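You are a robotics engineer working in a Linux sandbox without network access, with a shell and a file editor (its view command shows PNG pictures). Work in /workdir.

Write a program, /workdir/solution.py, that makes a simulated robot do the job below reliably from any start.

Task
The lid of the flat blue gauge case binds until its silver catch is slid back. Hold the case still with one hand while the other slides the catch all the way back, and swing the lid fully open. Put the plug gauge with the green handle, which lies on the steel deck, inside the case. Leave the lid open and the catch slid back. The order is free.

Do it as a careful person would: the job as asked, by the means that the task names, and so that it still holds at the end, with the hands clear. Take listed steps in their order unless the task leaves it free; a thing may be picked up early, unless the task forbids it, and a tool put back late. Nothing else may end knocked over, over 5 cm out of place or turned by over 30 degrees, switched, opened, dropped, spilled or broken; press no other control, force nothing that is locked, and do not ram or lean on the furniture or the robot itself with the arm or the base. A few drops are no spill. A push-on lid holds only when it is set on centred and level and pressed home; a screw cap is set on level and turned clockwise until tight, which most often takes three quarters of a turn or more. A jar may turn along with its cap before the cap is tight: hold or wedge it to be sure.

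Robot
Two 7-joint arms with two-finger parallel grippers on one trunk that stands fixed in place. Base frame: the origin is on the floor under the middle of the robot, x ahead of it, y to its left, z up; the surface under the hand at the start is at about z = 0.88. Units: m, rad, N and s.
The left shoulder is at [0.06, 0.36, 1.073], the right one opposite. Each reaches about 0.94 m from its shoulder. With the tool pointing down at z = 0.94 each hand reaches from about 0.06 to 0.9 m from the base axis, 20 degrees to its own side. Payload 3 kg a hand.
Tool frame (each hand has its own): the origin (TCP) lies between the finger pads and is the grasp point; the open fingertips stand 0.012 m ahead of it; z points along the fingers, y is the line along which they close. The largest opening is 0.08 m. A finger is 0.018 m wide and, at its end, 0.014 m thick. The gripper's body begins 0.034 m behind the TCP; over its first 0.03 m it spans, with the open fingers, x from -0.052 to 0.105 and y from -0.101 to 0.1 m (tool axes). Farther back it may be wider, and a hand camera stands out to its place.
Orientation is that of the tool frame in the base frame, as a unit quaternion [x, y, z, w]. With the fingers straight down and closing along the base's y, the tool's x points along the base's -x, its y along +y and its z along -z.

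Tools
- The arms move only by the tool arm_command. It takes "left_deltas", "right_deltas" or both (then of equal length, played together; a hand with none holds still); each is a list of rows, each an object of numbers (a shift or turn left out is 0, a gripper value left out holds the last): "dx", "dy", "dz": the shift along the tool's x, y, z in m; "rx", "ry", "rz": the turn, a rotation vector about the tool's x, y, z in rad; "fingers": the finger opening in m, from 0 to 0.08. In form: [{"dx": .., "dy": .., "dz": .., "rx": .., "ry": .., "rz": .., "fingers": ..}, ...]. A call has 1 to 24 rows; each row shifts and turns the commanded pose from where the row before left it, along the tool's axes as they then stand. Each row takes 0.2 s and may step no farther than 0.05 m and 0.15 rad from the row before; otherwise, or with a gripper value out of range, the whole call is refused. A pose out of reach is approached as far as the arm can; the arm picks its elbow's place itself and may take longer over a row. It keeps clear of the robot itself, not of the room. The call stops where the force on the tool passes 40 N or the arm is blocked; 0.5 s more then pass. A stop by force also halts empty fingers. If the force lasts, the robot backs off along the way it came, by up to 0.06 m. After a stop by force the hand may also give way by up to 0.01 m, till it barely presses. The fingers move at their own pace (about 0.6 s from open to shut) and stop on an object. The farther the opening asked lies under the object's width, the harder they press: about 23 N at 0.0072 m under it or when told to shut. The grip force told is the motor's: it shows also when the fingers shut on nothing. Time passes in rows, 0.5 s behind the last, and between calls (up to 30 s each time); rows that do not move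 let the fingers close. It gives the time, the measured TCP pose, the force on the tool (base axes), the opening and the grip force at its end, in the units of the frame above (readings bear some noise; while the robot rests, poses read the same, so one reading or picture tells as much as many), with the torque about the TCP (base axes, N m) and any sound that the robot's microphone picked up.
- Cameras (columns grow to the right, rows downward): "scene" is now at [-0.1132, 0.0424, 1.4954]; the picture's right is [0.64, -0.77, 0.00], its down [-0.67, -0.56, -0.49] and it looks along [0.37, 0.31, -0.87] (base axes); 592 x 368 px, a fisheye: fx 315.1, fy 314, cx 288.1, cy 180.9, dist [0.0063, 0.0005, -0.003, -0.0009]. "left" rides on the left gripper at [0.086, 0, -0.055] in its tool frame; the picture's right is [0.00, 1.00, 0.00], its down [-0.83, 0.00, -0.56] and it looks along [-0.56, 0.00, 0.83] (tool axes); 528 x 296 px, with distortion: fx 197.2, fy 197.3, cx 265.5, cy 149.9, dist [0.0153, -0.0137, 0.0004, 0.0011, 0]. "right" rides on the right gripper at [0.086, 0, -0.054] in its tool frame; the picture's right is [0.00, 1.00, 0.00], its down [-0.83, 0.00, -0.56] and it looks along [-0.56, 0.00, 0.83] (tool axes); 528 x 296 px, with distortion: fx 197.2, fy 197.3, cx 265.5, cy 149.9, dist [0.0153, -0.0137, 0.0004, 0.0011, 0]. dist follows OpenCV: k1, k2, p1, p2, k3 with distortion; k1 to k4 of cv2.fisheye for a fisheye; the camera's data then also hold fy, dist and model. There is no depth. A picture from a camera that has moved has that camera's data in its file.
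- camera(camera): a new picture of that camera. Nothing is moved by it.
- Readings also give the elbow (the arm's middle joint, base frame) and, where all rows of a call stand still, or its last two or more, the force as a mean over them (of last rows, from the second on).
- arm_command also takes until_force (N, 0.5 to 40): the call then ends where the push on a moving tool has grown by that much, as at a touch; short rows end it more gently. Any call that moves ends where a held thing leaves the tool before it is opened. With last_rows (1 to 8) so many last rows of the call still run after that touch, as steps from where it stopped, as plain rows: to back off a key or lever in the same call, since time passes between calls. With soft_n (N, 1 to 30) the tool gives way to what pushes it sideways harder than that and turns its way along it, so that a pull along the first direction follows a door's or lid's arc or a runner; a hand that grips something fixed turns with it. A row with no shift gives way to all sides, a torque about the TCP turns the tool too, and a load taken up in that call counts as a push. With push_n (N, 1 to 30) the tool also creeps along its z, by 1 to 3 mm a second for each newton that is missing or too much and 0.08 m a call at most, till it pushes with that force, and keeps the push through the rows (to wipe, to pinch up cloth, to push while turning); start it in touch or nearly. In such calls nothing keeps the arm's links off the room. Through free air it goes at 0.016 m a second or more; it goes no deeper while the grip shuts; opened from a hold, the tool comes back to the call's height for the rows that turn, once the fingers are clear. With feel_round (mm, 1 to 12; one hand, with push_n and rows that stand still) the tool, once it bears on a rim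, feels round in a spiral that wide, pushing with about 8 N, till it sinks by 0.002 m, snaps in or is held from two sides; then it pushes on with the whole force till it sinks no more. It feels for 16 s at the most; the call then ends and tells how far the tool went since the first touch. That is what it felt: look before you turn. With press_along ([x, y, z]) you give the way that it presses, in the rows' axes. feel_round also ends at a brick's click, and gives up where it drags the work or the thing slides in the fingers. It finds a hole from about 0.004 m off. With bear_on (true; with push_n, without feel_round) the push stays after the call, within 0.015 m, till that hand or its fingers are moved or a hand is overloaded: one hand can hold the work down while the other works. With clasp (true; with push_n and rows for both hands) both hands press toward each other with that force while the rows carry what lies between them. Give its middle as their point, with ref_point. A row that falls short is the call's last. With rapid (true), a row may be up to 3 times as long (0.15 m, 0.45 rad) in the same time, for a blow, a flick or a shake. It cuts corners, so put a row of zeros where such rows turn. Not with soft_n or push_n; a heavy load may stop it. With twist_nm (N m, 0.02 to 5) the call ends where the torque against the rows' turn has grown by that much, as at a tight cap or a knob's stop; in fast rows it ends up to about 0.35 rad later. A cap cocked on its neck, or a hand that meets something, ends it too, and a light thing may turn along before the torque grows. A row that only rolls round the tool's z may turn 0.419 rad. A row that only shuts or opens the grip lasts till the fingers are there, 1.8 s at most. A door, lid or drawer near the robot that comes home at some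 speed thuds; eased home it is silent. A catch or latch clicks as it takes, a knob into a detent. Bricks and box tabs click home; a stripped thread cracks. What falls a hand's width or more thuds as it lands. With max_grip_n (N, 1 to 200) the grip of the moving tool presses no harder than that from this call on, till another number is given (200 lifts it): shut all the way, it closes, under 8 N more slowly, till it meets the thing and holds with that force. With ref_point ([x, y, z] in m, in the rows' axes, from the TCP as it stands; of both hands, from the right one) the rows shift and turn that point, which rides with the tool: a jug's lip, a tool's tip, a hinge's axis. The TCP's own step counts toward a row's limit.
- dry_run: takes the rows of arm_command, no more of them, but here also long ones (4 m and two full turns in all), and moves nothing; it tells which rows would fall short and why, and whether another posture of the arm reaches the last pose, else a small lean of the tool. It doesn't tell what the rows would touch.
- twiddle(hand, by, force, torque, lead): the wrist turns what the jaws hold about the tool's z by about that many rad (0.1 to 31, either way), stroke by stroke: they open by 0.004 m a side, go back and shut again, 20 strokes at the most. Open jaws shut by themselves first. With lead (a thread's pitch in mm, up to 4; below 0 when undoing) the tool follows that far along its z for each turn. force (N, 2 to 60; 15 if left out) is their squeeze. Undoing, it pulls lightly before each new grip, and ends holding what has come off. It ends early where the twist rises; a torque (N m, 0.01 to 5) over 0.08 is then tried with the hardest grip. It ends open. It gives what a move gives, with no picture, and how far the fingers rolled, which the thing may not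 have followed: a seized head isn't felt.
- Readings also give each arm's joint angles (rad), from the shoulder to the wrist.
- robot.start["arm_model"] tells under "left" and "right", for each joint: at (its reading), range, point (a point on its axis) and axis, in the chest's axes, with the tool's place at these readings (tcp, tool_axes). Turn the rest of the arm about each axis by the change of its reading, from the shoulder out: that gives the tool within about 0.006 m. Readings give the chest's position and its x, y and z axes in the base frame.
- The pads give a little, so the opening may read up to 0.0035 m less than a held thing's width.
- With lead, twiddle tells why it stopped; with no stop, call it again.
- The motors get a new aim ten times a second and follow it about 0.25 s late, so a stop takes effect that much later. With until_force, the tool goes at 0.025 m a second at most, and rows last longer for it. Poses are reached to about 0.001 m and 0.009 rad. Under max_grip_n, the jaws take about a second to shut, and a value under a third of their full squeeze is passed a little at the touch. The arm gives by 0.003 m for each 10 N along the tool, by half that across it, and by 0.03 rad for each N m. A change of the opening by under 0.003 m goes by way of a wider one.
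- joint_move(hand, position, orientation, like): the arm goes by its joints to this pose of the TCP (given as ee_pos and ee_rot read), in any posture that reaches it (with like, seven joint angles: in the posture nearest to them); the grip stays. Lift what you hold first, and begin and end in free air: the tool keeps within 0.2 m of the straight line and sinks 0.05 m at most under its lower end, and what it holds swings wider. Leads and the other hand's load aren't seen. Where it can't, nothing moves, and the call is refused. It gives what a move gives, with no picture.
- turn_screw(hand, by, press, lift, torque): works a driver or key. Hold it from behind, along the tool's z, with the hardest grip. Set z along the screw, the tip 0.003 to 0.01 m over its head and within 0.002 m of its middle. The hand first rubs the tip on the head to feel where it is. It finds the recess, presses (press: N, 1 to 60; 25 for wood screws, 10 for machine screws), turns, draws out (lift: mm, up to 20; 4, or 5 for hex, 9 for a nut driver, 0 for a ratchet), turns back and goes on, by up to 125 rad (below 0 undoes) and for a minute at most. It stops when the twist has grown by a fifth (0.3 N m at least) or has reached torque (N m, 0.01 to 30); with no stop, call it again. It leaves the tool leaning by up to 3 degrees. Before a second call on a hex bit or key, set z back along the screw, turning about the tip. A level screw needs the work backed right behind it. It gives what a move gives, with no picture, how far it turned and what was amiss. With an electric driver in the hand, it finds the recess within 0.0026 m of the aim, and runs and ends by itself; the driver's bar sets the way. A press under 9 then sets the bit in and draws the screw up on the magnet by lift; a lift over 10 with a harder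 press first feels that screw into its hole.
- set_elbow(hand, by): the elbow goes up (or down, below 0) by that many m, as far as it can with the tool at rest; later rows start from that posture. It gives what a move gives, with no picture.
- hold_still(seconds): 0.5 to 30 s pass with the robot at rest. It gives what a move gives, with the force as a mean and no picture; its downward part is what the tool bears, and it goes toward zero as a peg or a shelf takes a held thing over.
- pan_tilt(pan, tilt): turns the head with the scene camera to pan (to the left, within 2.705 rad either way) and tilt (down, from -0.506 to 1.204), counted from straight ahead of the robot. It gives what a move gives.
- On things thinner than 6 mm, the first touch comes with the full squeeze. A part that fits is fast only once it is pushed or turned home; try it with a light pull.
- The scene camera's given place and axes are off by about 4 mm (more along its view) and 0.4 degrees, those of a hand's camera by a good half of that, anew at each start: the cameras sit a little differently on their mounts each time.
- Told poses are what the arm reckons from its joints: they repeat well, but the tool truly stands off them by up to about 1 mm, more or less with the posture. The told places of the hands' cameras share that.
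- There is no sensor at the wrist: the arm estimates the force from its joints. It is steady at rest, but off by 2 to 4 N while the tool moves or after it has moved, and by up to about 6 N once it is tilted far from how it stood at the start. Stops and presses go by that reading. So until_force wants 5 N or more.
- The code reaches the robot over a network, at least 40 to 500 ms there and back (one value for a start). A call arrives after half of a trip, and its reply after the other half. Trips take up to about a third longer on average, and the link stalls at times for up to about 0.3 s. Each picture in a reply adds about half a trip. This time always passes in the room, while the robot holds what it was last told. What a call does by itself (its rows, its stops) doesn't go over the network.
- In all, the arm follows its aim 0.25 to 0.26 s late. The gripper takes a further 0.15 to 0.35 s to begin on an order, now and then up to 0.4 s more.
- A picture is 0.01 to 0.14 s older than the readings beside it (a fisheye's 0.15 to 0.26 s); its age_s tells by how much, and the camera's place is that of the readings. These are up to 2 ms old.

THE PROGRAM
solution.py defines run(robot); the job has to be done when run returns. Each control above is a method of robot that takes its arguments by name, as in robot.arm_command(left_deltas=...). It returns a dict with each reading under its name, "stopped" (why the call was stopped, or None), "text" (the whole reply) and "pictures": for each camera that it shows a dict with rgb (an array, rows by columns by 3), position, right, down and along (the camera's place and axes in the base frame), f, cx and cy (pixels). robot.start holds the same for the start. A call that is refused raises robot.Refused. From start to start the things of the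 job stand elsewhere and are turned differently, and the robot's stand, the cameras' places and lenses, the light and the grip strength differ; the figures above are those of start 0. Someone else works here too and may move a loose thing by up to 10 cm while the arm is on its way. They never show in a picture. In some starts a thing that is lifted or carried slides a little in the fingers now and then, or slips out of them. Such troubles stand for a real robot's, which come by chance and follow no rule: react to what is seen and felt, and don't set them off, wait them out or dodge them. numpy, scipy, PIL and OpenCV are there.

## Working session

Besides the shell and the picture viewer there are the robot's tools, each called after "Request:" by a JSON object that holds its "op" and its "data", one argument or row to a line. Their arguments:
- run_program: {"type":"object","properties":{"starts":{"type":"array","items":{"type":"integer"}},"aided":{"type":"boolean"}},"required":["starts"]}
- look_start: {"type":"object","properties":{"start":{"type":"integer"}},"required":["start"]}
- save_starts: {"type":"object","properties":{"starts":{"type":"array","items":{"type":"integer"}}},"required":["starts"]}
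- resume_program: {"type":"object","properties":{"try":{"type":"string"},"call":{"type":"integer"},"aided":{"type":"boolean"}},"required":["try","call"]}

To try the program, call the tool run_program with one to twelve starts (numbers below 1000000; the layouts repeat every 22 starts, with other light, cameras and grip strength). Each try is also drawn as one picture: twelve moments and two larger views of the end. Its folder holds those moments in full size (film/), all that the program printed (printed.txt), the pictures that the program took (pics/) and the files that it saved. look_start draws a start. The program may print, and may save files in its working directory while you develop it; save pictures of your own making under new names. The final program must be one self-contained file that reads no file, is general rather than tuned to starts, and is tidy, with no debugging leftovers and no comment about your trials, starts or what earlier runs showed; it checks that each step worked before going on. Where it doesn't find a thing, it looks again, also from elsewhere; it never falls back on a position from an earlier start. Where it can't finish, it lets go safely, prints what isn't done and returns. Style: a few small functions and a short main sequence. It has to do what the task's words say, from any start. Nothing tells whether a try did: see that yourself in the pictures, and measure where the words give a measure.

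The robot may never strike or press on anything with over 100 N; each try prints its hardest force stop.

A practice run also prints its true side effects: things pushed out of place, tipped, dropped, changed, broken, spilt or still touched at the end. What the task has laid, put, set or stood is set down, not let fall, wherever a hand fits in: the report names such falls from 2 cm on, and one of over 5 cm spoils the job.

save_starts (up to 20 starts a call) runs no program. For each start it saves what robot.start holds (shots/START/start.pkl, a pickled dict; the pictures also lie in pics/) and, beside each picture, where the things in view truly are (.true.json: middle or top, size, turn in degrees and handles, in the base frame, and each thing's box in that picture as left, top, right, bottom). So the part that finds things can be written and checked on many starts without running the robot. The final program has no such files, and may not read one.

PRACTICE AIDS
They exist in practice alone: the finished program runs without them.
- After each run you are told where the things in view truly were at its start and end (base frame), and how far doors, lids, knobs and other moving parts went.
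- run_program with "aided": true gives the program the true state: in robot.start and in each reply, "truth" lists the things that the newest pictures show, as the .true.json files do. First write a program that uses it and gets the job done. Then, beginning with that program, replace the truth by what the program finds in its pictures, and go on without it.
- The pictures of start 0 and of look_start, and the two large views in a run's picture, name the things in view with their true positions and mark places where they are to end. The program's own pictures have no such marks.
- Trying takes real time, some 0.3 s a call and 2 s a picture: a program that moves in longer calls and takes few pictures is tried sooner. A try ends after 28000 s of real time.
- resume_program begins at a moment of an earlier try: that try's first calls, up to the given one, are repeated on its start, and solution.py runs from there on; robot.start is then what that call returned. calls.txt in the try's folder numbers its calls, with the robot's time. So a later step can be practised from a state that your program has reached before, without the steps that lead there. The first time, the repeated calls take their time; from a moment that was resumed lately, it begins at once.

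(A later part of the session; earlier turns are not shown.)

View /workdir/pics/ends_046_047.png

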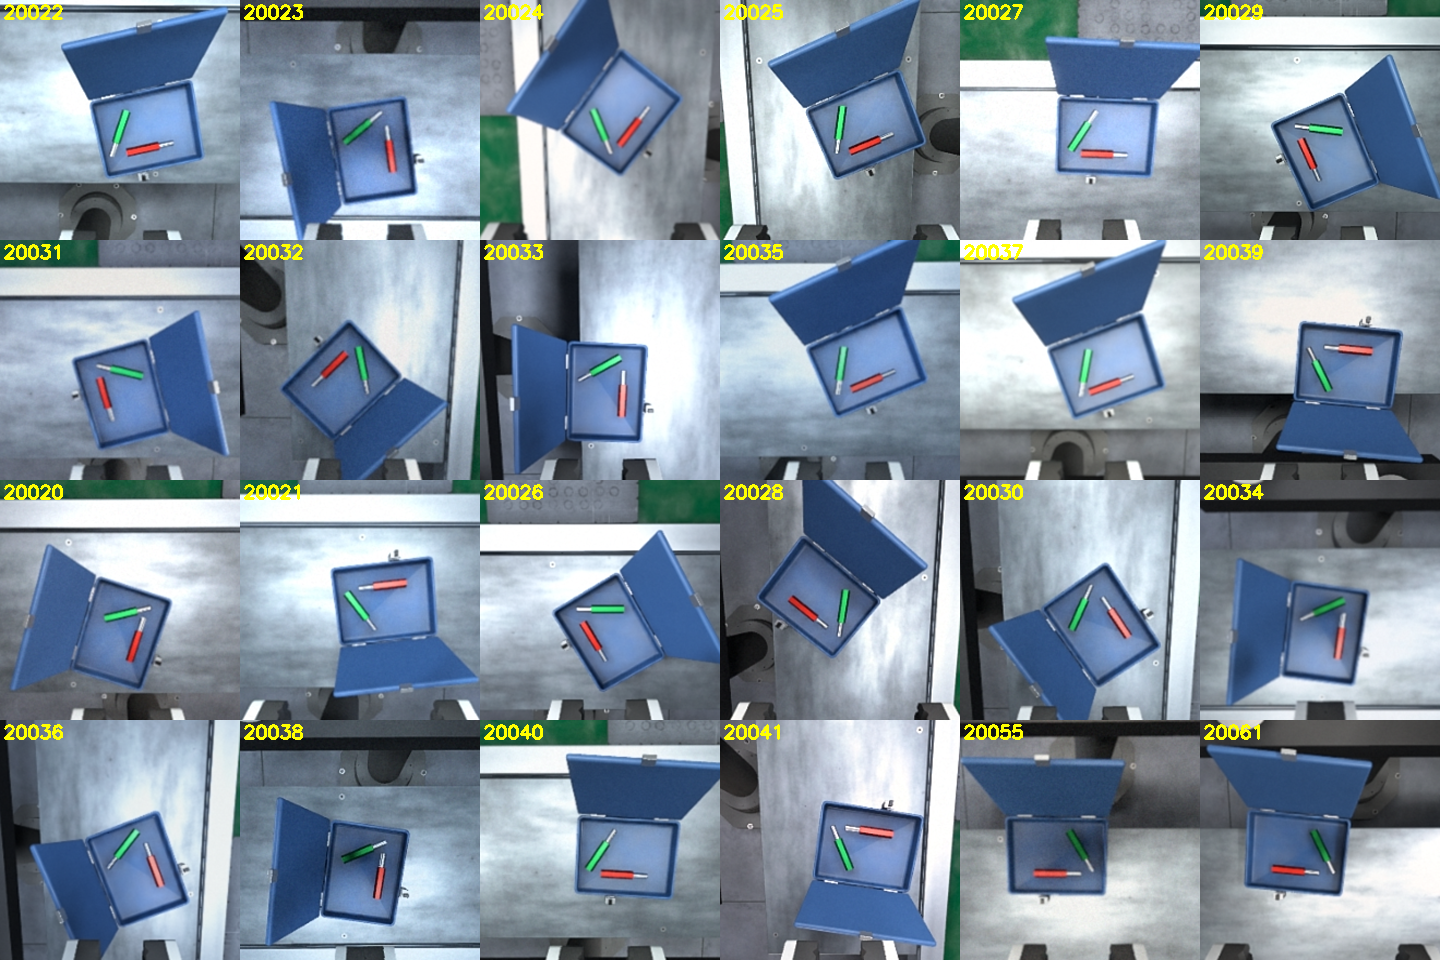

